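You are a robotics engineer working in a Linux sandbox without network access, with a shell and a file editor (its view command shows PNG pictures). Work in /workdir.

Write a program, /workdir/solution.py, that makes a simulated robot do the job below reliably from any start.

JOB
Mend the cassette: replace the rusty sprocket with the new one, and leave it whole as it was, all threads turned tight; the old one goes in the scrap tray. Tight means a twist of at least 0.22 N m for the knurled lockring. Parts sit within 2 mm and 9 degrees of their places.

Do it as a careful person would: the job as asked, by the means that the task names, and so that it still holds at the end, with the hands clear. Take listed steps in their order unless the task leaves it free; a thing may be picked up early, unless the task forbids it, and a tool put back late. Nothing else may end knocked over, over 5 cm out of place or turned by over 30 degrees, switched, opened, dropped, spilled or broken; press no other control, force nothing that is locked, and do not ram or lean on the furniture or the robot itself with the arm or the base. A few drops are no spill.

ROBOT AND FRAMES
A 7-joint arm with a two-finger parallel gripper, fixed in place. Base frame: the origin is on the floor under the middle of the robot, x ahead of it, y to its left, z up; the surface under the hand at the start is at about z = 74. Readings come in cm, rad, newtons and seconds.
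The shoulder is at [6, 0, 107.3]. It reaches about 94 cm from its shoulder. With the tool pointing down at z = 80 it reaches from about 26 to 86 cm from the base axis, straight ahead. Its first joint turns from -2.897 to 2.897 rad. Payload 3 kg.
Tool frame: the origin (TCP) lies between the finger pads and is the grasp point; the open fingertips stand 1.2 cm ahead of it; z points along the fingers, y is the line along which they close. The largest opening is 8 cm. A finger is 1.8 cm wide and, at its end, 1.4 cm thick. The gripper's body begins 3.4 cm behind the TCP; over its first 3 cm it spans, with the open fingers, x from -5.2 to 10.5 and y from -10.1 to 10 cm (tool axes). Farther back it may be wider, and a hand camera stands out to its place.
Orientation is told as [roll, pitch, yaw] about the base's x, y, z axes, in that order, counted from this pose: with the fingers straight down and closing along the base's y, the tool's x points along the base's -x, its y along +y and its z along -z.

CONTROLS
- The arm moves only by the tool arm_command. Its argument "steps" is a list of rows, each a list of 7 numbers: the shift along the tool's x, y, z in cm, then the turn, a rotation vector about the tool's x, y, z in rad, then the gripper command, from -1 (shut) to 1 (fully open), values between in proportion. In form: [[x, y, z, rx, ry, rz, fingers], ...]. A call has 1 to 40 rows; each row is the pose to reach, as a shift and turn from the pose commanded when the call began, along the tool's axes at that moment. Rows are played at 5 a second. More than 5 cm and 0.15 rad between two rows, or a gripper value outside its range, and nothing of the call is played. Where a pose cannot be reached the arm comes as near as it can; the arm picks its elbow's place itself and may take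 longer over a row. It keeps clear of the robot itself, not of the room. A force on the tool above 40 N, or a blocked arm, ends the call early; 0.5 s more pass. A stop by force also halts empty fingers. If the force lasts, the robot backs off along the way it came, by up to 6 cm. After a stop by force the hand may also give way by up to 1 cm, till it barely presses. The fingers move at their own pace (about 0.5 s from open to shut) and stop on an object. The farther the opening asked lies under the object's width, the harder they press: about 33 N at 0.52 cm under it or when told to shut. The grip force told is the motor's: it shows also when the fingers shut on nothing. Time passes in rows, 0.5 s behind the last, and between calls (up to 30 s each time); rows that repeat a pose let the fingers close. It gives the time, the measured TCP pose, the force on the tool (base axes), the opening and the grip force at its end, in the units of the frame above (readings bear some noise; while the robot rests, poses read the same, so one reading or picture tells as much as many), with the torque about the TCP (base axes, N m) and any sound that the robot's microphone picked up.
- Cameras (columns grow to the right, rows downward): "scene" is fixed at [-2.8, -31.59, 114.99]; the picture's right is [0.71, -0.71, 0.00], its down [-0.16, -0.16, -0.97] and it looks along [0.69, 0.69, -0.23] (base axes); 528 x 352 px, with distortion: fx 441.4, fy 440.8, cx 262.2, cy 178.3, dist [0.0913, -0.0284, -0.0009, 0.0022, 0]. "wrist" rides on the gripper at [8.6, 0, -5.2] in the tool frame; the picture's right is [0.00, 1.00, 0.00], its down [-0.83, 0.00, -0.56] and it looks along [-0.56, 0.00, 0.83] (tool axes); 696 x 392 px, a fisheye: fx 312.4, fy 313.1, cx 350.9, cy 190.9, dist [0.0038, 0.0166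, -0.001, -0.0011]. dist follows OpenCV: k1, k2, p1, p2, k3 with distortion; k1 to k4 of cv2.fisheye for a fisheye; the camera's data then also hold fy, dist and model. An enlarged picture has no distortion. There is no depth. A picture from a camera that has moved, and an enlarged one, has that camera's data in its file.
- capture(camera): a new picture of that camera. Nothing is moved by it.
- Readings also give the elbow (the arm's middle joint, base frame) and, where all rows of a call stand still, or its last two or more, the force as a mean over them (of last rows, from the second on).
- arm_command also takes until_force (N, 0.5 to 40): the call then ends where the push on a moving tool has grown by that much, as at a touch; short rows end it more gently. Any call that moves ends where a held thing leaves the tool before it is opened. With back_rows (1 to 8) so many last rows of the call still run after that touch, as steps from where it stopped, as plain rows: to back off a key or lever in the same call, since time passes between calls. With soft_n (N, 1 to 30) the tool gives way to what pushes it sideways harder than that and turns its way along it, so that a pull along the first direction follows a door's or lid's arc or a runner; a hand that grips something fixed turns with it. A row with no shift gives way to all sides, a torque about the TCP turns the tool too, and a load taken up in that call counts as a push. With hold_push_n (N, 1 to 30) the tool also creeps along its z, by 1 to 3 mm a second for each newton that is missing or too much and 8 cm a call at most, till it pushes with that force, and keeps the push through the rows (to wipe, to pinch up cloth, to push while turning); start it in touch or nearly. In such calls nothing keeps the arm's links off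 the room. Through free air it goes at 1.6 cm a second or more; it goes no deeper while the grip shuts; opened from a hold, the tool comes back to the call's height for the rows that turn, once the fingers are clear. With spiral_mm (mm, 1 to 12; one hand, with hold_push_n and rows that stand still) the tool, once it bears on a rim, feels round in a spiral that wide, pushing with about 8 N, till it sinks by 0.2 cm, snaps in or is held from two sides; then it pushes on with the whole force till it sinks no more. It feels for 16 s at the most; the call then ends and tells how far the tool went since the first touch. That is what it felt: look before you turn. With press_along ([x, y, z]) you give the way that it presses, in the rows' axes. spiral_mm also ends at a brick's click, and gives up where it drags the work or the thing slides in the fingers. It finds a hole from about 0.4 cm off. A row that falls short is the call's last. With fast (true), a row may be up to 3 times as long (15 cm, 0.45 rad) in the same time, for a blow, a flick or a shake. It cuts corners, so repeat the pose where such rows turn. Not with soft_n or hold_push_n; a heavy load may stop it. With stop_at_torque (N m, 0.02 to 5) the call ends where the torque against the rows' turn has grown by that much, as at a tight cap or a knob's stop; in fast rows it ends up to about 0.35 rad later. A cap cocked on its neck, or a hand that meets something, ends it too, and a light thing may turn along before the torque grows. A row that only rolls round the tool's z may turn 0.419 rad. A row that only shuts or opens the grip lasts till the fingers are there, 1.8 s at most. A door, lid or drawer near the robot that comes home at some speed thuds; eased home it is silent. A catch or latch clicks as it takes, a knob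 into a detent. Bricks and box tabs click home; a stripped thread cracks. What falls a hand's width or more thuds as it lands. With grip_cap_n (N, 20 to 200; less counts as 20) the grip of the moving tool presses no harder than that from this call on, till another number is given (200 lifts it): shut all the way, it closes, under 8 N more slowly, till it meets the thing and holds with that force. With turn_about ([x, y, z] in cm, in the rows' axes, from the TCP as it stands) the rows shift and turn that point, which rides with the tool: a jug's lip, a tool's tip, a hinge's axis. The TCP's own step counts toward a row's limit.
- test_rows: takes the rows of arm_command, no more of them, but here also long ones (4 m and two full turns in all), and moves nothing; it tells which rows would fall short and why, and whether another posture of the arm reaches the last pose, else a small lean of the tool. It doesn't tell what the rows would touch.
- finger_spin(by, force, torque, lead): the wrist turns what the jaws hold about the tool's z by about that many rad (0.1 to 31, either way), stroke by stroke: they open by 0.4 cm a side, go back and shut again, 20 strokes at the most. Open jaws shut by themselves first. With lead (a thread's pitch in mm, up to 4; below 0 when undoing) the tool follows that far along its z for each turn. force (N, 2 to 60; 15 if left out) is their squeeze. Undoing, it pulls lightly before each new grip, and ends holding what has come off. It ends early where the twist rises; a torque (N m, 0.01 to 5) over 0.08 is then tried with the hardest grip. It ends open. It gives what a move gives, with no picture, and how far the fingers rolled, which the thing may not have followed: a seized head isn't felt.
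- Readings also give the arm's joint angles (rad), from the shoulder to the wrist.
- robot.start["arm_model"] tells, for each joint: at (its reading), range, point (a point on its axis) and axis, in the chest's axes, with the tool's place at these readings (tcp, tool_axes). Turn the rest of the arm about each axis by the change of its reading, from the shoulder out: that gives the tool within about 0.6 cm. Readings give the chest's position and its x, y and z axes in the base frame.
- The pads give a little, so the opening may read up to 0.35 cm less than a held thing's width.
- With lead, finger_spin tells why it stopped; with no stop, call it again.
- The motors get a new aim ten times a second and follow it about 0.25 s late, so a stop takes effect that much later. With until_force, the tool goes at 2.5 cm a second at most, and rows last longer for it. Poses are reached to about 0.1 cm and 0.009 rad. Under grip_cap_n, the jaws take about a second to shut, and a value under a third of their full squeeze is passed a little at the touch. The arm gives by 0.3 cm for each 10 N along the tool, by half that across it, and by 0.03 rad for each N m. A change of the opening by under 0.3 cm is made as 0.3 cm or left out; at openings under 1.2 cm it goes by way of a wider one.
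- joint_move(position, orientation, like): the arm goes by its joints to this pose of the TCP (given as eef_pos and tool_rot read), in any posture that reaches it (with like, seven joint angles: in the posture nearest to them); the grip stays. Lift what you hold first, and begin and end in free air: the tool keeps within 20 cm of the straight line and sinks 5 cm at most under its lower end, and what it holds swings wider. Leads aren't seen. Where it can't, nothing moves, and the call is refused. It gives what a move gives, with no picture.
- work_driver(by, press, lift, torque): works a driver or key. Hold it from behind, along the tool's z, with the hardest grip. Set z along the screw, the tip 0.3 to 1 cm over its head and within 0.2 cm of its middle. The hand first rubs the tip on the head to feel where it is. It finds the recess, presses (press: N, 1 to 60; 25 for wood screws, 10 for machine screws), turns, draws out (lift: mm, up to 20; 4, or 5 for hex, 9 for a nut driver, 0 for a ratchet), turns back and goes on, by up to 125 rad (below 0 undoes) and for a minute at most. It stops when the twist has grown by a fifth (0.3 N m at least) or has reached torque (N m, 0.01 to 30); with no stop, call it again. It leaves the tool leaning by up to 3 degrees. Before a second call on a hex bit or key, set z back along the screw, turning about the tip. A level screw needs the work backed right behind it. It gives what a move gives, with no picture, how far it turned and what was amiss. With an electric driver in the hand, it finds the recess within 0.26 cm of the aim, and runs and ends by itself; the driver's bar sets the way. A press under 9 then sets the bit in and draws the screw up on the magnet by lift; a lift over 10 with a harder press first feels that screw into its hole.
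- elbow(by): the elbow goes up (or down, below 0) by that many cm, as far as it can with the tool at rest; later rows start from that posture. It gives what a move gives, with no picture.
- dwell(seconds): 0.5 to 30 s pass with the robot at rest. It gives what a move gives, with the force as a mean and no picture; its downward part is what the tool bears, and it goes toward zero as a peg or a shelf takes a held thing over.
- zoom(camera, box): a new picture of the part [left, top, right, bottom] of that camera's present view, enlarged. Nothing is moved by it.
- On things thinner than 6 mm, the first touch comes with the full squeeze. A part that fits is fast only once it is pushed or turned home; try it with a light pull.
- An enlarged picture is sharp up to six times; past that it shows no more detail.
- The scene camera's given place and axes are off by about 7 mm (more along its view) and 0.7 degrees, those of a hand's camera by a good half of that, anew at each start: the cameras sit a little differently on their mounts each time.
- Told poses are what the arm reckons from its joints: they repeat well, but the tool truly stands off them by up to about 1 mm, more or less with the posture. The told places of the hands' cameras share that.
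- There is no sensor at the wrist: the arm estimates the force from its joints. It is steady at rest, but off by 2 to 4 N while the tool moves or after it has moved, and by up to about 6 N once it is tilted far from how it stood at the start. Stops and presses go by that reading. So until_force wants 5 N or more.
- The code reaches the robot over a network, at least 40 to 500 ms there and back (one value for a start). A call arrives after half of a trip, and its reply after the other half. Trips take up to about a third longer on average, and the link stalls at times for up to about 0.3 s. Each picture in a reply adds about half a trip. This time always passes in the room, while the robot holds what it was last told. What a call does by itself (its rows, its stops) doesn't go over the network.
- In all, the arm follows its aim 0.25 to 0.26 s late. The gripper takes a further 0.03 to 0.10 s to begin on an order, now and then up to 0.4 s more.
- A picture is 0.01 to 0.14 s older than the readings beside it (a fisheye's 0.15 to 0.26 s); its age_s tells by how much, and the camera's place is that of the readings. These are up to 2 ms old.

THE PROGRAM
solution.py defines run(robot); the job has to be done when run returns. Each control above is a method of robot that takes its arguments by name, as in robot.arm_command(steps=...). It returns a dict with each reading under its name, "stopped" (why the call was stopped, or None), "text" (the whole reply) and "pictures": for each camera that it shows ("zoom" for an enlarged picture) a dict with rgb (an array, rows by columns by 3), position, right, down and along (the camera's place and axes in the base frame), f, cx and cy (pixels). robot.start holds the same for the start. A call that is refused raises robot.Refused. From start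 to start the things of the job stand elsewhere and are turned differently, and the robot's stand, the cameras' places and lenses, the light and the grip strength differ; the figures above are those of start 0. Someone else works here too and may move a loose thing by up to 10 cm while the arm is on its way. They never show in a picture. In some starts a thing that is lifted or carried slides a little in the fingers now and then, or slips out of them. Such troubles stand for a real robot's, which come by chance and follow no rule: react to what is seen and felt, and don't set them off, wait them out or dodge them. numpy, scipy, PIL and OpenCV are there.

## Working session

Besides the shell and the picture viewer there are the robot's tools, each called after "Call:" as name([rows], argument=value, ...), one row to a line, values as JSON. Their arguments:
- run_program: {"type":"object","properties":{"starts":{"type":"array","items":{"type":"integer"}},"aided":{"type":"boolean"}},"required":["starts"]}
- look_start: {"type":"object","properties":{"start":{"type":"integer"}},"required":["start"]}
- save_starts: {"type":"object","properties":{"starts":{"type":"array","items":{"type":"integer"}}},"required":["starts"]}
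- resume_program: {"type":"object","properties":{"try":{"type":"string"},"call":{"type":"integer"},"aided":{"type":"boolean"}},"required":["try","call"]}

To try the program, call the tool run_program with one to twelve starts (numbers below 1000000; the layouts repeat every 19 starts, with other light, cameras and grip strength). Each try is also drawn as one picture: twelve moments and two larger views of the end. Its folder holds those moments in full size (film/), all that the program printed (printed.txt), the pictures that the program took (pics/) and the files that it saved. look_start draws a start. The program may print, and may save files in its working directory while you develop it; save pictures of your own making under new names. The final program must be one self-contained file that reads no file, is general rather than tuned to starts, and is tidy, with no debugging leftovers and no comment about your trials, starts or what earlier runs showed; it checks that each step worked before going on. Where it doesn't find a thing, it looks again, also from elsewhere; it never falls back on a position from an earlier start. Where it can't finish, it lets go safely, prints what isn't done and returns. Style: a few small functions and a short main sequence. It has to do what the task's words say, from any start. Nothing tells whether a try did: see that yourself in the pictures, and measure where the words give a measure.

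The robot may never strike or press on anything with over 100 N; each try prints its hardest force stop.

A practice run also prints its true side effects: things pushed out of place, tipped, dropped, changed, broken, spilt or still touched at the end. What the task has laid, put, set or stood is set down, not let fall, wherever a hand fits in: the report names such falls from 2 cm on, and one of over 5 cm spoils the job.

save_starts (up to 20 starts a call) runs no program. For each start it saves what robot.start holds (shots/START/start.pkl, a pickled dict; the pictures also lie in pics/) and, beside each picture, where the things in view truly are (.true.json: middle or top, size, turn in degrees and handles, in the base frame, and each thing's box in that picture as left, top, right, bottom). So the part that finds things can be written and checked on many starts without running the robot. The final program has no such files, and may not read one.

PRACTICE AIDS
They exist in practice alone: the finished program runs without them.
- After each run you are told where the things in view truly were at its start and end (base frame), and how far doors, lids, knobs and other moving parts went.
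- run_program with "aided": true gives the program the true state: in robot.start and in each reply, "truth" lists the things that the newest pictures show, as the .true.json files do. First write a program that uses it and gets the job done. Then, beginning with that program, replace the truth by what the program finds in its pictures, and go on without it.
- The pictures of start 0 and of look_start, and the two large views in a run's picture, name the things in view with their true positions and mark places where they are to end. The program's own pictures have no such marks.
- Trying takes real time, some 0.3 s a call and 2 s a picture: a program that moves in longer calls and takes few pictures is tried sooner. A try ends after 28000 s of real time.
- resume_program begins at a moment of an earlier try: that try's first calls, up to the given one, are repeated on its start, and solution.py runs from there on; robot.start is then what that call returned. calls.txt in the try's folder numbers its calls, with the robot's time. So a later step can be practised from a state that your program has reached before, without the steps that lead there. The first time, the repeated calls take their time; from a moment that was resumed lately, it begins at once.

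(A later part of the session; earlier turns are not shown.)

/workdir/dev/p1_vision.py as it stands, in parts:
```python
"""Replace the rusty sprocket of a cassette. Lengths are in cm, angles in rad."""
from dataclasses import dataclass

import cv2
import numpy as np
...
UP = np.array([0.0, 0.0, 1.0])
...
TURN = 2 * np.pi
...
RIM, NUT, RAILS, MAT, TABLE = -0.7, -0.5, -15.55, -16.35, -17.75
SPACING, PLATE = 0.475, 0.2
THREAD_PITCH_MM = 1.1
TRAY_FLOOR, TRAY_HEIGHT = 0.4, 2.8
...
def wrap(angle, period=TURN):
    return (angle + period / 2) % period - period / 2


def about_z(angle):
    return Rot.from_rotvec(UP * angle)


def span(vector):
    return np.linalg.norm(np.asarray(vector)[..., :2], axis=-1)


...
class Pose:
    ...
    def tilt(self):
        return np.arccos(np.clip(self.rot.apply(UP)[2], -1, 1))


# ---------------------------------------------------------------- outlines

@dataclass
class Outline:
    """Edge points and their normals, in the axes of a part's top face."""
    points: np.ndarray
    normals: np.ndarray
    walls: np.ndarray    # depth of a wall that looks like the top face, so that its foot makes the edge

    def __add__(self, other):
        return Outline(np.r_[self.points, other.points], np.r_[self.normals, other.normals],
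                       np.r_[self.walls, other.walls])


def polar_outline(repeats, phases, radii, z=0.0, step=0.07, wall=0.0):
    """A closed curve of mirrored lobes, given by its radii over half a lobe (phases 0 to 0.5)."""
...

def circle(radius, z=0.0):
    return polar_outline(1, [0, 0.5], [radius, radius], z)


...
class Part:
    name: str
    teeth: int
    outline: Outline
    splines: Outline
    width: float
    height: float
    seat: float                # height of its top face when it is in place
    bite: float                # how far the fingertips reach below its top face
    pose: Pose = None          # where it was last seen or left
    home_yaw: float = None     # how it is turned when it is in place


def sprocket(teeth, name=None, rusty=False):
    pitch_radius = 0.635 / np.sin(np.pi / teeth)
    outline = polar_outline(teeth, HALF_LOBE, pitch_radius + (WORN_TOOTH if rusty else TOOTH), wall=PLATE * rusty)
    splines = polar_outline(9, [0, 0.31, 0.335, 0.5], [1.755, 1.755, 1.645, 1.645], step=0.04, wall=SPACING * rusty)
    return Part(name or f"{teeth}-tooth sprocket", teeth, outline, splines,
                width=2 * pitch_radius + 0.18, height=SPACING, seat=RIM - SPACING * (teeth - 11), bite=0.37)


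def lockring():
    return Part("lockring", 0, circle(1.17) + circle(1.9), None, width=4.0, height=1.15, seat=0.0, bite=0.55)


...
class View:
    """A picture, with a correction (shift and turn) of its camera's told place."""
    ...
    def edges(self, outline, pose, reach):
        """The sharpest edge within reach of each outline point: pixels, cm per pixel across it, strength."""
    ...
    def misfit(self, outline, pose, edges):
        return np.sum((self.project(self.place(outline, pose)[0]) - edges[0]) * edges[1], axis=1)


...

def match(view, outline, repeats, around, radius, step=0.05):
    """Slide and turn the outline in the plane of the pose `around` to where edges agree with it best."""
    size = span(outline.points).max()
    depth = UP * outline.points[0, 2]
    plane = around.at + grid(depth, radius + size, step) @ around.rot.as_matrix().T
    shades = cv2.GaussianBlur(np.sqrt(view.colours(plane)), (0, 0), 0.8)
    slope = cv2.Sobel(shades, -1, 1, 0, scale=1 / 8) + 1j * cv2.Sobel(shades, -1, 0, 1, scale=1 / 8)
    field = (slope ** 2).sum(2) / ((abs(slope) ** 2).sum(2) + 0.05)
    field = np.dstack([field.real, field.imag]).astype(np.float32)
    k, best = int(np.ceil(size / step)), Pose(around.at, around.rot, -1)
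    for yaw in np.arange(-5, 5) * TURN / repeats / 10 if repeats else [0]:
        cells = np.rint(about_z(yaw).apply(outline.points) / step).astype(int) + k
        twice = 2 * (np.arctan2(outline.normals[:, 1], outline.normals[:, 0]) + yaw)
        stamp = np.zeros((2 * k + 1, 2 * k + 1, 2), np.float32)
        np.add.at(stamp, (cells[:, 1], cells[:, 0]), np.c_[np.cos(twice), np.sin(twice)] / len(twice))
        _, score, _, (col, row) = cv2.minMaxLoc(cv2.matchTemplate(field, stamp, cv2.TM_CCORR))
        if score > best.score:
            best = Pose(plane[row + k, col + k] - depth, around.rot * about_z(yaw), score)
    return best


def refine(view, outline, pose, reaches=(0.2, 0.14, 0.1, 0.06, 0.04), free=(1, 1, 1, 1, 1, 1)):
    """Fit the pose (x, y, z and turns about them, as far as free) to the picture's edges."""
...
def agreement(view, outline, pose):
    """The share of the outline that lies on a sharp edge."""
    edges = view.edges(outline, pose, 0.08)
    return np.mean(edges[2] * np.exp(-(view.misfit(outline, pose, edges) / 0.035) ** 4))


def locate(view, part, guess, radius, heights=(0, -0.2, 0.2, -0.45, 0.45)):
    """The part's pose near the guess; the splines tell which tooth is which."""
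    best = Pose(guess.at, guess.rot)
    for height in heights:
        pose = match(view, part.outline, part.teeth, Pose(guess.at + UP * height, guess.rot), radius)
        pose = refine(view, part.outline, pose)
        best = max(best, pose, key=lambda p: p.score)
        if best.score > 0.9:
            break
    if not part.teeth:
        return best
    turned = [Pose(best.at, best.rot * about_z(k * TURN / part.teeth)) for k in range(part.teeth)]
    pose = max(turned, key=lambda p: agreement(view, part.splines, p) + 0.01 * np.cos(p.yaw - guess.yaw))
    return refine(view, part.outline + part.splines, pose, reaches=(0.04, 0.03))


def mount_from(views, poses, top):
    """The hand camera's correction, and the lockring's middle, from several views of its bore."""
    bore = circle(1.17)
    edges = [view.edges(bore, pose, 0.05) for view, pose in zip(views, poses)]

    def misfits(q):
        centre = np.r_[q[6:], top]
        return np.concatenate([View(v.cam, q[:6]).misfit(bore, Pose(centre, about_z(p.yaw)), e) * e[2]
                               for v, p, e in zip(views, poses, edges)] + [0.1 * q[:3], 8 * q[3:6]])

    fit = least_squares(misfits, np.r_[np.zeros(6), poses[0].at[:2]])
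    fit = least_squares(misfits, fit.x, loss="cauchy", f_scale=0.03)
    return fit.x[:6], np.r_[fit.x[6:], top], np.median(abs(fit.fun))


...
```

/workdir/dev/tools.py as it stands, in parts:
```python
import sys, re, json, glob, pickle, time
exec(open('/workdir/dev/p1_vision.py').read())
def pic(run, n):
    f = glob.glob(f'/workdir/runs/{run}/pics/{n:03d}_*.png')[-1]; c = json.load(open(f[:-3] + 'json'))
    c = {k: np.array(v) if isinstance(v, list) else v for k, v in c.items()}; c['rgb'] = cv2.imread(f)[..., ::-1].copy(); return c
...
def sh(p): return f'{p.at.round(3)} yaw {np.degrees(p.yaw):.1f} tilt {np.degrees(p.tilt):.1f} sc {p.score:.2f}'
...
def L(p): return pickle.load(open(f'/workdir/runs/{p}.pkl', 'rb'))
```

View /workdir/v1.png

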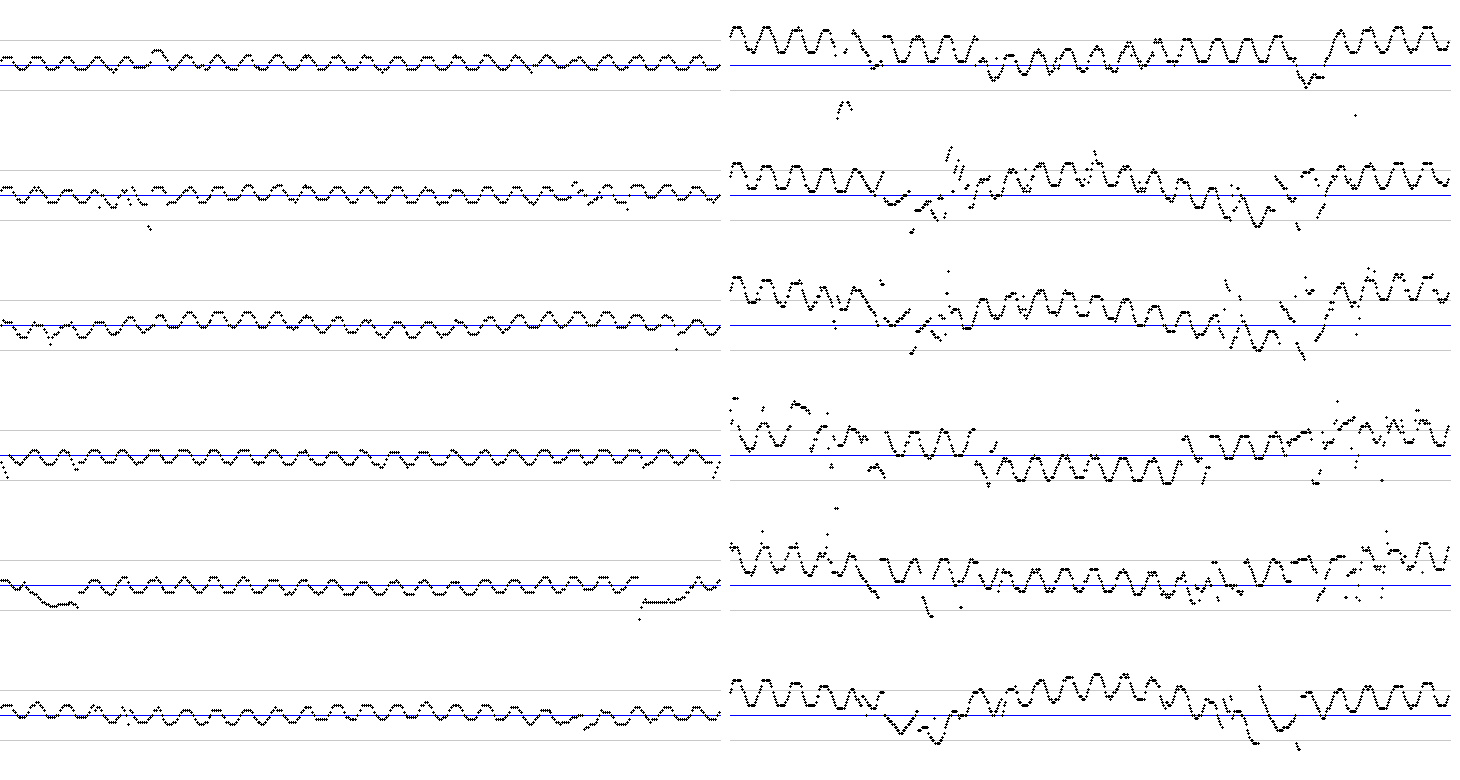

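```bash
cd /workdir/dev; ls ../runs/007_start3/*.pkl ../runs/010_start7/*.pkl | xargs -n1 basename | tr '\n' ' '; cat > t3.py <<'E'
exec(open('tools.py').read())
m=np.array([-0.257, 0.138, -0.552, 0.003, 0.0003, -0.007])
ims=[]
for f in sorted(glob.glob('../runs/007_start3/*_top.pkl')):
    nm=f.split('/')[-1][:-8]; t={'eleven':11,'twelve':12,'thirteen':13,'fourteen':14,'fifteen':15,'rusty':16,'new':16}.get(nm.split()[0].split('_')[0])
    o=pickle.load(open(f,'rb')); print(nm,type(o), list(o) if isinstance(o,dict) else len(o))
E
python3 t3.py; cat t1.py
```

```text
bare_side.pkl bare_top.pkl eleven_grip.pkl eleven_hand.pkl eleven_park.pkl eleven_top.pkl eleven_up.pkl fifteen_grip.pkl fifteen_hand.pkl fifteen_park.pkl fifteen_top.pkl fifteen_up.pkl fourteen_grip.pkl fourteen_hand.pkl fourteen_park.pkl fourteen_top.pkl fourteen_up.pkl lockring_hand.pkl lockring_park.pkl rusty_grip.pkl rusty_hand.pkl rusty_park.pkl rusty_top.pkl rusty_up.pkl thirteen_grip.pkl thirteen_hand.pkl thirteen_park.pkl thirteen_top.pkl thirteen_up.pkl twelve_grip.pkl twelve_hand.pkl twelve_park.pkl twelve_top.pkl twelve_up.pkl cal0.pkl cal1.pkl cal2.pkl cal3.pkl cal4.pkl cal5.pkl cal6.pkl cal7.pkl cal8.pkl new.pkl wide.pkl bare <class 'dict'> ['stopped', 'text', '3.42 times; it has an f, cx and cy of its own', 'truth', 'pictures', 'full', 'box', 'pose']
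eleven <class 'dict'> ['stopped', 'text', '3.27 times; it has an f, cx and cy of its own', 'truth', 'pictures', 'full', 'box', 'pose']
fifteen <class 'dict'> ['stopped', 'text', '3.90 times; it has an f, cx and cy of its own', 'truth', 'pictures', 'full', 'box', 'pose']
fourteen <class 'dict'> ['stopped', 'text', '3.71 times; it has an f, cx and cy of its own', 'truth', 'pictures', 'full', 'box', 'pose']
rusty <class 'dict'> ['stopped', 'text', '4.00 times; it has an f, cx and cy of its own', 'truth', 'pictures', 'full', 'box', 'pose']
thirteen <class 'dict'> ['stopped', 'text', '3.55 times; it has an f, cx and cy of its own', 'truth', 'pictures', 'full', 'box', 'pose']
twelve <class 'dict'> ['stopped', 'text', '3.42 times; it has an f, cx and cy of its own', 'truth', 'pictures', 'full', 'box', 'pose']
from p1_vision import *
import pickle,time
m = np.load('mount3.npy')
def L(p): return pickle.load(open(f'/workdir/runs/{p}.pkl', 'rb'))
def sh(p): return f'{p.at.round(3)} yaw {np.degrees(p.yaw):.1f} tilt {np.degrees(p.tilt):.1f} sc {p.score:.2f}'
for i,name in enumerate(['lockring','eleven','twelve','thirteen','fourteen','fifteen','rusty']):
    part = lockring() if i==0 else sprocket(10+i, tooth=WORN_TOOTH if i==6 else TOOTH)
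    for k in ['park','hand','up','grip','top']:
        if i==0 and k in('up','grip','top'): continue
        z=L(f'007_start3/{name}_{k}'); v=View(z['pictures']['zoom'],m)
        t=[t for t in z['truth'] if name in t['name']][0]; c=np.array(t['centre'])+UP*(part.height/2-.06)
        t0=time.time(); p=locate(v,part,[Pose(c+[.4,-.3,.15],about_z(-1.4))],1.5); dt=time.time()-t0
        other=sprocket(12 if i<2 else 9+i); q=locate(v,other,[Pose(c,about_z(0))],1.5)
        print(name,k,c.round(2),sh(p),f'wrong {q.score:.2f}', f'ring {locate(v,lockring(),[Pose(c,about_z(0))],1.5).score:.2f} {dt:.2f}s')
for n in ['007_start3/'+k for k in ['bare_side','bare_top','eleven_top','twelve_top','fourteen_top','rusty_top']]+['004_start3/w4']:
    v=View(L(n)['pictures']['zoom'],m)
    p=max((refine(v,FREEHUB,Pose(np.array([64.6,31.4,91.67]),about_z(y)),free=(1,1,0,0,0,1)) for y in (0,.35,.7)),key=lambda p:p.score); print(n,sh(p))
```

```bash
cd /workdir/dev; cat > t3.py <<'E'
exec(open('tools.py').read())
m=np.array([-0.257, 0.138, -0.552, 0.003, 0.0003, -0.007])
for i,name in enumerate(['eleven','twelve','thirteen','fourteen','fifteen','rusty']):
    part = sprocket(11+i, rusty=i==5)
    for k in ['park','hand','up','grip','top']:
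        z=L(f'007_start3/{name}_{k}'); v=View(z['pictures']['zoom'],m)
        t=[t for t in z['truth'] if name in t['name']][0]; c=np.array(t['centre'])+UP*(part.height/2-.06)
        t0=time.time(); p=locate(v,part,Pose(c+[.4,-.3,.15],about_z(-1.4)),1.5); dt=time.time()-t0
        ag=sorted([(round(agreement(v,part.splines,Pose(p.at,p.rot*about_z(j*TURN/part.teeth))),2),j) for j in range(part.teeth//np.gcd(part.teeth,9))])[::-1][:3]
        w=[locate(v,sprocket(part.teeth+d),Pose(c,about_z(0)),1.5).score for d in(-1,1)]
        print(name,k,c.round(2),sh(p),'wrong %.2f %.2f'%tuple(w),[float(a) for a,_ in ag], f'{dt:.1f}s', (v.cam['position']-c).round(0))
E
python3 t3.py
```

```text
eleven park [53.1  46.   75.78] [53.056 45.975 75.775] yaw -89.4 tilt 0.3 sc 0.87 wrong 0.46 0.38 [0.97, 0.71, 0.7] 0.4s [-1. -0. 13.]
eleven hand [53.1  45.9  79.08] [53.053 45.968 79.009] yaw -89.4 tilt 0.3 sc 0.95 wrong 0.41 0.44 [0.98, 0.71, 0.7] 0.1s [-9.  0.  6.]
eleven up [64.6  31.3  93.08] [64.613 31.386 92.997] yaw -89.2 tilt 0.2 sc 0.85 wrong 0.42 0.43 [0.91, 0.71, 0.69] 0.4s [-9.  0.  6.]
eleven grip [64.6  31.4  90.98] [64.573 31.471 90.928] yaw -89.8 tilt 0.2 sc 0.85 wrong 0.42 0.40 [0.88, 0.66, 0.66] 0.4s [-9.  0.  6.]
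eleven top [64.6  31.4  90.98] [64.56  31.463 90.9  ] yaw -89.5 tilt 0.1 sc 0.87 wrong 0.43 0.44 [0.99, 0.73, 0.73] 0.4s [-2.  0. 11.]
twelve park [53.1  38.   75.78] [53.085 37.957 75.766] yaw -89.5 tilt 0.2 sc 0.95 wrong 0.39 0.44 [0.91, 0.46, 0.46] 0.1s [-9. -0. 10.]
twelve hand [53.2  37.8  79.18] [53.201 37.817 79.098] yaw -89.5 tilt 0.3 sc 0.92 wrong 0.41 0.42 [0.92, 0.49, 0.47] 0.1s [-9.  0.  6.]
twelve up [64.6  31.4  93.08] [64.631 31.446 93.062] yaw -89.5 tilt 0.4 sc 0.86 wrong 0.38 0.40 [0.88, 0.48, 0.45] 0.5s [-9. -0.  6.]
twelve grip [64.6  31.4  90.48] [64.542 31.427 90.459] yaw -89.6 tilt 0.2 sc 0.69 wrong 0.39 0.41 [0.63, 0.42, 0.38] 0.5s [-9.  0.  6.]
twelve top [64.6  31.4  90.48] [64.544 31.463 90.441] yaw -89.8 tilt 0.5 sc 0.78 wrong 0.41 0.41 [0.72, 0.49, 0.47] 0.4s [-2.  0. 12.]
thirteen park [53.1  29.4  75.78] [53.057 29.421 75.773] yaw -89.9 tilt 0.2 sc 0.98 wrong 0.42 0.41 [0.97, 0.72, 0.72] 0.1s [-9. -0. 10.]
thirteen hand [53.1  29.4  79.18] [53.038 29.447 79.16 ] yaw -90.4 tilt 0.2 sc 0.94 wrong 0.42 0.44 [0.96, 0.72, 0.71] 0.1s [-9.  0.  6.]
thirteen up [64.5  31.3  93.18] [64.504 31.364 93.092] yaw -90.3 tilt 0.1 sc 0.88 wrong 0.38 0.40 [0.92, 0.69, 0.68] 0.5s [-9.  0.  6.]
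thirteen grip [64.6  31.5  90.08] [64.53  31.482 89.973] yaw -89.9 tilt 0.2 sc 0.63 wrong 0.42 0.48 [0.54, 0.48, 0.46] 0.6s [-9. -0.  6.]
thirteen top [64.6  31.4  90.08] [64.532 31.466 89.966] yaw -89.8 tilt 0.2 sc 0.73 wrong 0.44 0.45 [0.62, 0.52, 0.51] 0.5s [-2.  0. 12.]
fourteen park [53.   20.4  75.78] [52.921 20.448 75.796] yaw -89.2 tilt 0.2 sc 0.99 wrong 0.40 0.40 [0.99, 0.75, 0.74] 0.1s [-8. -0. 10.]
fourteen hand [53.2  20.5  79.08] [53.142 20.481 79.093] yaw -89.2 tilt 0.9 sc 0.96 wrong 0.40 0.43 [0.97, 0.73, 0.73] 0.1s [-9. -0.  6.]
fourteen up [64.5  31.3  93.18] [64.468 31.369 93.168] yaw -89.2 tilt 0.8 sc 0.84 wrong 0.34 0.41 [0.89, 0.71, 0.71] 0.5s [-9.  0.  6.]
fourteen grip [64.6  31.4  89.58] [64.543 31.424 89.514] yaw -89.7 tilt 0.4 sc 0.64 wrong 0.42 0.43 [0.59, 0.53, 0.49] 0.5s [-9.  0.  6.]
fourteen top [64.6  31.5  89.58] [64.533 31.515 89.494] yaw -89.8 tilt 0.3 sc 0.65 wrong 0.39 0.46 [0.48, 0.43, 0.42] 0.6s [-2. -0. 13.]
fifteen park [62.6  -4.6  75.78] [62.597 -4.565 75.767] yaw -90.1 tilt 0.3 sc 0.97 wrong 0.52 0.40 [0.94, 0.6, 0.59] 0.2s [-1. -0. 13.]
fifteen hand [62.5  -4.6  79.08] [62.508 -4.531 79.008] yaw -90.1 tilt 0.4 sc 0.94 wrong 0.41 0.44 [0.93, 0.54, 0.54] 0.1s [-9.  0.  6.]
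fifteen up [64.5  31.4  93.08] [64.508 31.491 93.003] yaw -90.3 tilt 0.3 sc 0.84 wrong 0.37 0.43 [0.88, 0.57, 0.52] 0.5s [-9.  0.  6.]
fifteen grip [64.6  31.4  89.08] [64.546 31.464 89.02 ] yaw -89.9 tilt 0.1 sc 0.64 wrong 0.41 0.42 [0.56, 0.49, 0.44] 0.5s [-9.  0.  6.]
fifteen top [64.6  31.4  89.08] [64.524 31.478 88.988] yaw -113.9 tilt 0.3 sc 0.71 wrong 0.46 0.49 [0.49, 0.47, 0.44] 0.5s [-2. -0. 13.]
rusty park [57.6   7.4  76.18] [57.563  7.424 76.169] yaw -89.3 tilt 0.1 sc 0.84 wrong 0.40 0.39 [0.67, 0.59, 0.51] 0.1s [-1. -0. 13.]
rusty hand [57.7   7.4  79.48] [57.708  7.41  79.414] yaw -89.0 tilt 0.2 sc 0.78 wrong 0.38 0.36 [0.6, 0.55, 0.51] 0.1s [-9. -0.  6.]
rusty up [64.6  31.4  93.08] [64.583 31.453 93.052] yaw -89.2 tilt 0.3 sc 0.76 wrong 0.37 0.38 [0.6, 0.56, 0.52] 0.5s [-9.  0.  6.]
rusty grip [64.6  31.4  88.58] [64.578 31.473 88.541] yaw -156.3 tilt 0.2 sc 0.56 wrong 0.39 0.42 [0.33, 0.33, 0.32] 0.6s [-9.  0.  6.]
rusty top [64.6  31.4  88.58] [64.551 31.413 88.508] yaw -88.7 tilt 0.1 sc 0.77 wrong 0.42 0.43 [0.48, 0.48, 0.45] 0.2s [-2. -0. 14.]
```

```bash
cd /workdir/dev; cat > t2.py <<'E'
exec(open('tools.py').read())
m=np.array([-0.257, 0.138, -0.552, 0.003, 0.0003, -0.007])
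H=[64.55,31.46,91.65]
cases=[('013_start3',352,[51.45,17.6,76.45]),('013_start3',362,[64.65,31.44,97.5]),('013_start3',365,[64.6,31.45,92.3]),('012_start3',53,[51.31,17.69,80.0])]+[('012_start3',n,H) for n in (5,9,12,16,19,23,26,30)]
for r,z,w in ((1.99,-0.07,0.56),(2.0,-0.1,0.5)):
  ring=lockring(); ring.outline=circle(1.17)+polar_outline(1,[0,.5],[r,r],z,wall=w); print(r,z,w)
  for run,n,at in cases:
    v=View(pic(run,n),m); g=Pose(np.array(at)+[.5,-.4,.1],about_z(0))
    p=locate(v,ring,g,2); b=refine(v,circle(1.17),p,(0.06,0.04),free=(1,1,1,0,0,0))
    print(n,(p.at-at).round(2),np.degrees(p.rot.as_rotvec()[:2]).round(1),round(p.score,2),'| bore',(b.at-at).round(2),round(b.score,2))
E
python3 t2.py
```

```text
1.99 -0.07 0.56
352 [-0.06 -0.02  0.1 ] [0.4 0.6] 0.87 | bore [-0.04 -0.02  0.08] 0.98
362 [ 0.05  0.01 -0.  ] [-0.4 -0.4] 0.82 | bore [ 0.06  0.01 -0.01] 0.95
365 [-0.03  0.04  0.03] [-0.6  0.3] 0.78 | bore [ 0.03  0.04 -0.01] 0.98
53 [ 0.01 -0.    0.05] [ 0.2 -0.8] 0.86 | bore [0.06 0.   0.02] 0.97
5 [-0.02  0.08  0.11] [-0.5  1.7] 0.8 | bore [0.   0.07 0.09] 0.94
9 [-0.07  0.03  0.07] [0.  0.4] 0.81 | bore [-0.01  0.01  0.02] 0.93
12 [-0.06 -0.04  0.09] [-0.3  1.5] 0.8 | bore [-0.04 -0.03  0.07] 0.93
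16 [-0.01 -0.1   0.14] [-0.9  0.3] 0.82 | bore [-0.   -0.04  0.06] 0.93
19 [ 0.1  -0.02  0.15] [-0.1 -1.2] 0.77 | bore [ 0.03 -0.    0.05] 0.95
23 [ 0.03 -0.02  0.05] [ 0.2 -0.3] 0.85 | bore [-0.03 -0.   -0.  ] 0.98
26 [-0.01 -0.09  0.06] [-0.9 -0.4] 0.8 | bore [-0.01 -0.06  0.04] 0.93
30 [-0.06  0.01  0.06] [-0.2  0.8] 0.83 | bore [ 0.02  0.01 -0.  ] 0.95
2.0 -0.1 0.5
352 [-0.1  -0.02  0.15] [0.2 0.2] 0.83 | bore [-0.03 -0.02  0.06] 0.98
362 [0.05 0.01 0.  ] [-0.3 -0.8] 0.8 | bore [ 0.11  0.01 -0.04] 0.94
365 [-0.03  0.04  0.03] [-0.5 -0.7] 0.74 | bore [ 0.12  0.04 -0.08] 0.92
53 [-0.   -0.    0.06] [ 0.3 -1.2] 0.83 | bore [ 0.1   0.   -0.01] 0.95
5 [-0.02  0.08  0.11] [-0.5  0.8] 0.78 | bore [ 0.07  0.07 -0.01] 0.96
9 [-0.04  0.02  0.04] [-0.4 -0.1] 0.78 | bore [ 0.08 -0.04 -0.07] 0.93
12 [-0.09 -0.06  0.12] [-0.3  0.9] 0.79 | bore [-0.01 -0.01  0.03] 0.93
16 [-0.01 -0.08  0.11] [-0.4  0.3] 0.81 | bore [-0.   -0.03  0.03] 0.94
19 [ 0.09 -0.02  0.14] [ 0.2 -0.6] 0.76 | bore [0.01 0.   0.01] 0.95
23 [ 0.02 -0.02  0.05] [0.3 0.2] 0.82 | bore [-0.06  0.01 -0.04] 0.98
26 [-0.01 -0.05  0.03] [-0.2 -0.1] 0.8 | bore [-0.   -0.01 -0.01] 0.94
30 [-0.06  0.01  0.06] [-0.4  0.2] 0.82 | bore [ 0.04  0.01 -0.02] 0.93
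```

```bash
cd /workdir/dev; mkdir -p old1; cp p*.py old1/; python3 - <<'E'
s=open('p1_vision.py').read()
def rep(a,b):
    global s
    assert s.count(a)==1,(a,s.count(a)); s=s.replace(a,b)
rep('''        return np.arccos(np.clip(self.rot.apply(UP)[2], -1, 1))
''','''        return np.arccos(np.clip(self.rot.apply(UP)[2], -1, 1))

    def __add__(self, shift):
        return Pose(self.at + shift, self.rot)

    def __mul__(self, other):
        return Pose(self.at + self.rot.apply(other.at), self.rot * other.rot)

    def inv(self):
        return Pose(-self.rot.inv().apply(self.at), self.rot.inv())

    def turned(self, angle):
        return Pose(self.at, self.rot * about_z(angle))


def upright(at, yaw=0.0):
    return Pose(at, about_z(yaw))
''')
rep('''    pose: Pose = None          # where it was last seen or left
    home_yaw: float = None     # how it is turned when it is in place
''','''    pose: Pose = None          # where it was last seen, left or lost
    mounted: bool = True
''')
rep('''    return Part("lockring", 0, circle(1.17) + circle(1.9), None, width=4.0, height=1.15, seat=0.0, bite=0.55)''',
'''    outline = circle(RING_BORE) + circle(1.99, z=-0.07, wall=0.56)
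    return Part("lockring", 0, outline, None, width=4.0, height=1.15, seat=0.0, bite=0.55)''')
rep('''def circle(radius, z=0.0):
    return polar_outline(1, [0, 0.5], [radius, radius], z)''','''def circle(radius, z=0.0, wall=0.0):
    return polar_outline(1, [0, 0.5], [radius, radius], z, wall=wall)''')
rep('SPACING, PLATE = 0.475, 0.2\n','SPACING, PLATE, RING_BORE = 0.475, 0.2, 1.17\n')
rep('bore = circle(1.17)','bore = circle(RING_BORE)')
rep('def match(view, outline, repeats, around, radius, step=0.05):','def match(view, part, around, radius, step=0.05, avoid=()):')
rep('''    size = span(outline.points).max()
''','''    outline, size = part.outline, span(part.outline.points).max()
''')
rep('''    for yaw in np.arange(-5, 5) * TURN / repeats / 10 if repeats else [0]:''','''    places = plane[k:-k, k:-k] - depth
    allowed = np.prod([span(places - point) > 1.5 for point in avoid], axis=0)
    for yaw in np.arange(-5, 5) * TURN / part.teeth / 10 if part.teeth else [0]:''')
rep('cv2.matchTemplate(field, stamp, cv2.TM_CCORR))','cv2.matchTemplate(field, stamp, cv2.TM_CCORR) * allowed)')
rep('Pose(plane[row + k, col + k] - depth, around.rot','Pose(places[row, col], around.rot')
a=s.index('def locate('); b=s.index('def mount_from')
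s=s[:a]+'''def locate(view, part, guess, radius, heights=(0, -0.2, 0.2, -0.45, 0.45), tilts=(0,)):
    """The part's pose near the guess; the splines tell which tooth is which."""
    best = Pose(guess.at, guess.rot)
    for tilt, height in product(tilts, heights):
        start = Pose(guess.at + UP * height, Rot.from_rotvec([tilt.real, tilt.imag, 0]) * guess.rot)
        pose = refine(view, part.outline, match(view, part, start, radius), free=(1, 1, 1, 1, 1, part.teeth > 0))
        best = max(best, pose, key=lambda p: p.score)
        if best.score > 0.8:
            break
    if part.teeth:
        nearest = best.turned(wrap(best.yaw - guess.yaw, TURN / part.teeth) + guess.yaw - best.yaw)
        choices = [nearest.turned(k * TURN / part.teeth) for k in range(part.teeth)]
        best.rot = max(choices, key=lambda p: agreement(view, part.splines, p) + 0.1 * (p is choices[0])).rot
    return best


'''+s[b:]
rep('from dataclasses import dataclass\n','from dataclasses import dataclass\nfrom itertools import product\n')
open('p1_vision.py','w').write(s)
E
sed -i 's/^        ag=sorted/        ag=sorted/' t3.py; python3 t3.py
```

```text
eleven park [53.1  46.   75.78] [53.055 45.975 75.768] yaw -89.4 tilt 0.2 sc 0.77 wrong 0.59 0.43 [0.96, 0.72, 0.7] 0.4s [-1. -0. 13.]
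eleven hand [53.1  45.9  79.08] [53.054 45.968 79.011] yaw -89.4 tilt 0.3 sc 0.92 wrong 0.56 0.53 [0.97, 0.71, 0.7] 0.1s [-9.  0.  6.]
eleven up [64.6  31.3  93.08] [64.615 31.387 92.996] yaw -89.2 tilt 0.2 sc 0.80 wrong 0.50 0.50 [0.91, 0.71, 0.68] 0.4s [-9.  0.  6.]
eleven grip [64.6  31.4  90.98] [64.553 31.471 90.944] yaw -89.7 tilt 0.2 sc 0.82 wrong 0.48 0.49 [0.88, 0.66, 0.65] 0.1s [-9.  0.  6.]
eleven top [64.6  31.4  90.98] [64.559 31.464 90.905] yaw -89.5 tilt 0.1 sc 0.73 wrong 0.54 0.47 [0.99, 0.73, 0.72] 0.3s [-2.  0. 11.]
twelve park [53.1  38.   75.78] [53.088 37.957 75.763] yaw -89.5 tilt 0.2 sc 0.99 wrong 0.54 0.54 [0.92, 0.46, 0.45] 0.1s [-9. -0. 10.]
twelve hand [53.2  37.8  79.18] [53.206 37.818 79.097] yaw -89.5 tilt 0.3 sc 0.92 wrong 0.58 0.56 [0.92, 0.49, 0.47] 0.1s [-9.  0.  6.]
twelve up [64.6  31.4  93.08] [64.639 31.447 93.057] yaw -89.5 tilt 0.4 sc 0.83 wrong 0.51 0.47 [0.88, 0.48, 0.45] 0.1s [-9. -0.  6.]
twelve grip [64.6  31.4  90.48] [64.544 31.425 90.458] yaw -89.6 tilt 0.2 sc 0.75 wrong 0.45 0.47 [0.63, 0.43, 0.39] 0.4s [-9.  0.  6.]
twelve top [64.6  31.4  90.48] [64.547 31.464 90.421] yaw -89.8 tilt 0.4 sc 0.85 wrong 0.49 0.51 [0.72, 0.49, 0.48] 0.1s [-2.  0. 12.]
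thirteen park [53.1  29.4  75.78] [53.059 29.421 75.772] yaw -89.9 tilt 0.3 sc 0.98 wrong 0.55 0.50 [0.97, 0.72, 0.72] 0.1s [-9. -0. 10.]
thirteen hand [53.1  29.4  79.18] [53.043 29.446 79.159] yaw -90.4 tilt 0.2 sc 0.93 wrong 0.55 0.52 [0.96, 0.73, 0.71] 0.1s [-9.  0.  6.]
thirteen up [64.5  31.3  93.18] [64.506 31.364 93.091] yaw -90.2 tilt 0.1 sc 0.85 wrong 0.48 0.52 [0.92, 0.68, 0.68] 0.2s [-9.  0.  6.]
thirteen grip [64.6  31.5  90.08] [64.532 31.483 89.973] yaw -89.9 tilt 0.2 sc 0.73 wrong 0.47 0.52 [0.53, 0.48, 0.46] 0.5s [-9. -0.  6.]
thirteen top [64.6  31.4  90.08] [64.534 31.466 89.963] yaw -89.8 tilt 0.2 sc 0.82 wrong 0.51 0.48 [0.62, 0.51, 0.5] 0.1s [-2.  0. 12.]
fourteen park [53.   20.4  75.78] [52.922 20.448 75.796] yaw -89.2 tilt 0.2 sc 1.00 wrong 0.55 0.50 [0.99, 0.75, 0.74] 0.1s [-8. -0. 10.]
fourteen hand [53.2  20.5  79.08] [53.143 20.481 79.094] yaw -89.2 tilt 0.9 sc 0.95 wrong 0.60 0.53 [0.97, 0.73, 0.73] 0.1s [-9. -0.  6.]
fourteen up [64.5  31.3  93.18] [64.471 31.369 93.166] yaw -89.2 tilt 0.8 sc 0.80 wrong 0.43 0.49 [0.89, 0.71, 0.71] 0.5s [-9.  0.  6.]
fourteen grip [64.6  31.4  89.58] [64.544 31.424 89.514] yaw -89.7 tilt 0.4 sc 0.69 wrong 0.45 0.50 [0.6, 0.54, 0.49] 0.5s [-9.  0.  6.]
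fourteen top [64.6  31.5  89.58] [64.535 31.514 89.491] yaw -89.8 tilt 0.2 sc 0.79 wrong 0.41 0.51 [0.47, 0.43, 0.42] 0.5s [-2. -0. 13.]
fifteen park [62.6  -4.6  75.78] [62.596 -4.565 75.763] yaw -90.1 tilt 0.2 sc 0.99 wrong 0.63 0.46 [0.94, 0.59, 0.59] 0.1s [-1. -0. 13.]
fifteen hand [62.5  -4.6  79.08] [62.507 -4.53  79.01 ] yaw -90.1 tilt 0.4 sc 0.95 wrong 0.58 0.53 [0.93, 0.55, 0.54] 0.1s [-9.  0.  6.]
fifteen up [64.5  31.4  93.08] [64.507 31.491 93.005] yaw -90.3 tilt 0.4 sc 0.81 wrong 0.42 0.54 [0.88, 0.57, 0.52] 0.2s [-9.  0.  6.]
fifteen grip [64.6  31.4  89.08] [64.55  31.465 89.02 ] yaw -89.9 tilt 0.1 sc 0.72 wrong 0.49 0.47 [0.55, 0.48, 0.44] 0.5s [-9.  0.  6.]
fifteen top [64.6  31.4  89.08] [64.524 31.477 88.985] yaw -89.9 tilt 0.2 sc 0.88 wrong 0.55 0.50 [0.48, 0.47, 0.43] 0.1s [-2. -0. 13.]
rusty park [57.6   7.4  76.18] [57.564  7.424 76.155] yaw -89.3 tilt 0.2 sc 0.98 wrong 0.46 0.43 [0.65, 0.59, 0.5] 0.1s [-1. -0. 13.]
rusty hand [57.7   7.4  79.48] [57.715  7.411 79.409] yaw -89.0 tilt 0.2 sc 0.91 wrong 0.46 0.43 [0.6, 0.56, 0.51] 0.1s [-9. -0.  6.]
rusty up [64.6  31.4  93.08] [64.592 31.452 93.043] yaw -89.2 tilt 0.4 sc 0.89 wrong 0.45 0.43 [0.6, 0.56, 0.52] 0.1s [-9.  0.  6.]
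rusty grip [64.6  31.4  88.58] [64.578 31.473 88.542] yaw -88.8 tilt 0.2 sc 0.73 wrong 0.47 0.45 [0.33, 0.33, 0.32] 0.5s [-9.  0.  6.]
rusty top [64.6  31.4  88.58] [64.554 31.415 88.501] yaw -88.7 tilt 0.1 sc 0.98 wrong 0.47 0.49 [0.48, 0.48, 0.45] 0.1s [-2. -0. 14.]
```

```bash
cd /workdir/dev; cat > t4.py <<'E'
exec(open('tools.py').read())
from scipy.ndimage import minimum_filter1d
m=np.array([-0.257, 0.138, -0.552, 0.003, 0.0003, -0.007])
def scores(v,o,p):
    e=v.edges(o,p,0.08); d=v.misfit(o,p,e); a=e[2]*np.exp(-(d/.035)**4); b=e[2]*np.exp(-(d/.022)**4)
    sect=np.sort([x.mean() for x in np.array_split(a,8)])
    return [a.mean(),b.mean(),minimum_filter1d(a,3).mean(),sect[:4].mean()]
R={};W={}
for i,name in enumerate(['eleven','twelve','thirteen','fourteen','fifteen','rusty']):
    part = sprocket(11+i, rusty=i==5)
    for k in ['park','hand','up','top']:
        z=L(f'007_start3/{name}_{k}'); v=View(z['pictures']['zoom'],m)
        t=[t for t in z['truth'] if name in t['name']][0]; c=np.array(t['centre'])+UP*(part.height/2-.06)
        p=locate(v,part,Pose(c+[.4,-.3,.15],about_z(-1.4)),1.5); R.setdefault(k,[]).append(scores(v,part.outline,p))
        for o in (sprocket(part.teeth-1),sprocket(part.teeth+1),lockring())+((sprocket(16),) if i==5 else ()):
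            q=locate(v,o,Pose(c,about_z(0)),1.5); s=scores(v,o.outline,q)
            if o.teeth==part.teeth: print('new on rusty',k,np.round(s,2),sh(q))
            else: W.setdefault(k,[]).append(s+[np.degrees(q.tilt)])
for k in R: print(k,'right min',np.min(R[k],0).round(2),'2nd',np.sort(R[k],0)[1].round(2),'wrong max',np.max(W[k],0).round(2),'tilt med',np.median(W[k],0)[-1].round(1))
E
python3 t4.py
```

```text
new on rusty park [0.67 0.62 0.56 0.64] [57.568  7.419 76.123] yaw -90.2 tilt 0.4 sc 0.66
new on rusty hand [0.66 0.47 0.51 0.59] [57.605  7.402 79.414] yaw 0.8 tilt 1.1 sc 0.66
new on rusty up [0.64 0.48 0.48 0.57] [64.464 31.448 93.063] yaw 0.8 tilt 1.2 sc 0.64
new on rusty top [0.65 0.61 0.57 0.64] [64.558 31.418 88.465] yaw 0.3 tilt 0.4 sc 0.65
park right min [0.77 0.74 0.68 0.71] 2nd [0.98 0.94 0.96 0.97] wrong max [ 0.63  0.5   0.51  0.45 23.48] tilt med 10.8
hand right min [0.91 0.82 0.84 0.86] 2nd [0.92 0.9  0.86 0.88] wrong max [0.6  0.45 0.46 0.4  7.6 ] tilt med 3.1
up right min [0.8  0.76 0.64 0.72] 2nd [0.8  0.76 0.65 0.73] wrong max [0.54 0.41 0.36 0.39 7.8 ] tilt med 2.5
top right min [0.73 0.68 0.55 0.66] 2nd [0.79 0.76 0.66 0.71] wrong max [ 0.57  0.45  0.45  0.45 22.85] tilt med 14.2
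```

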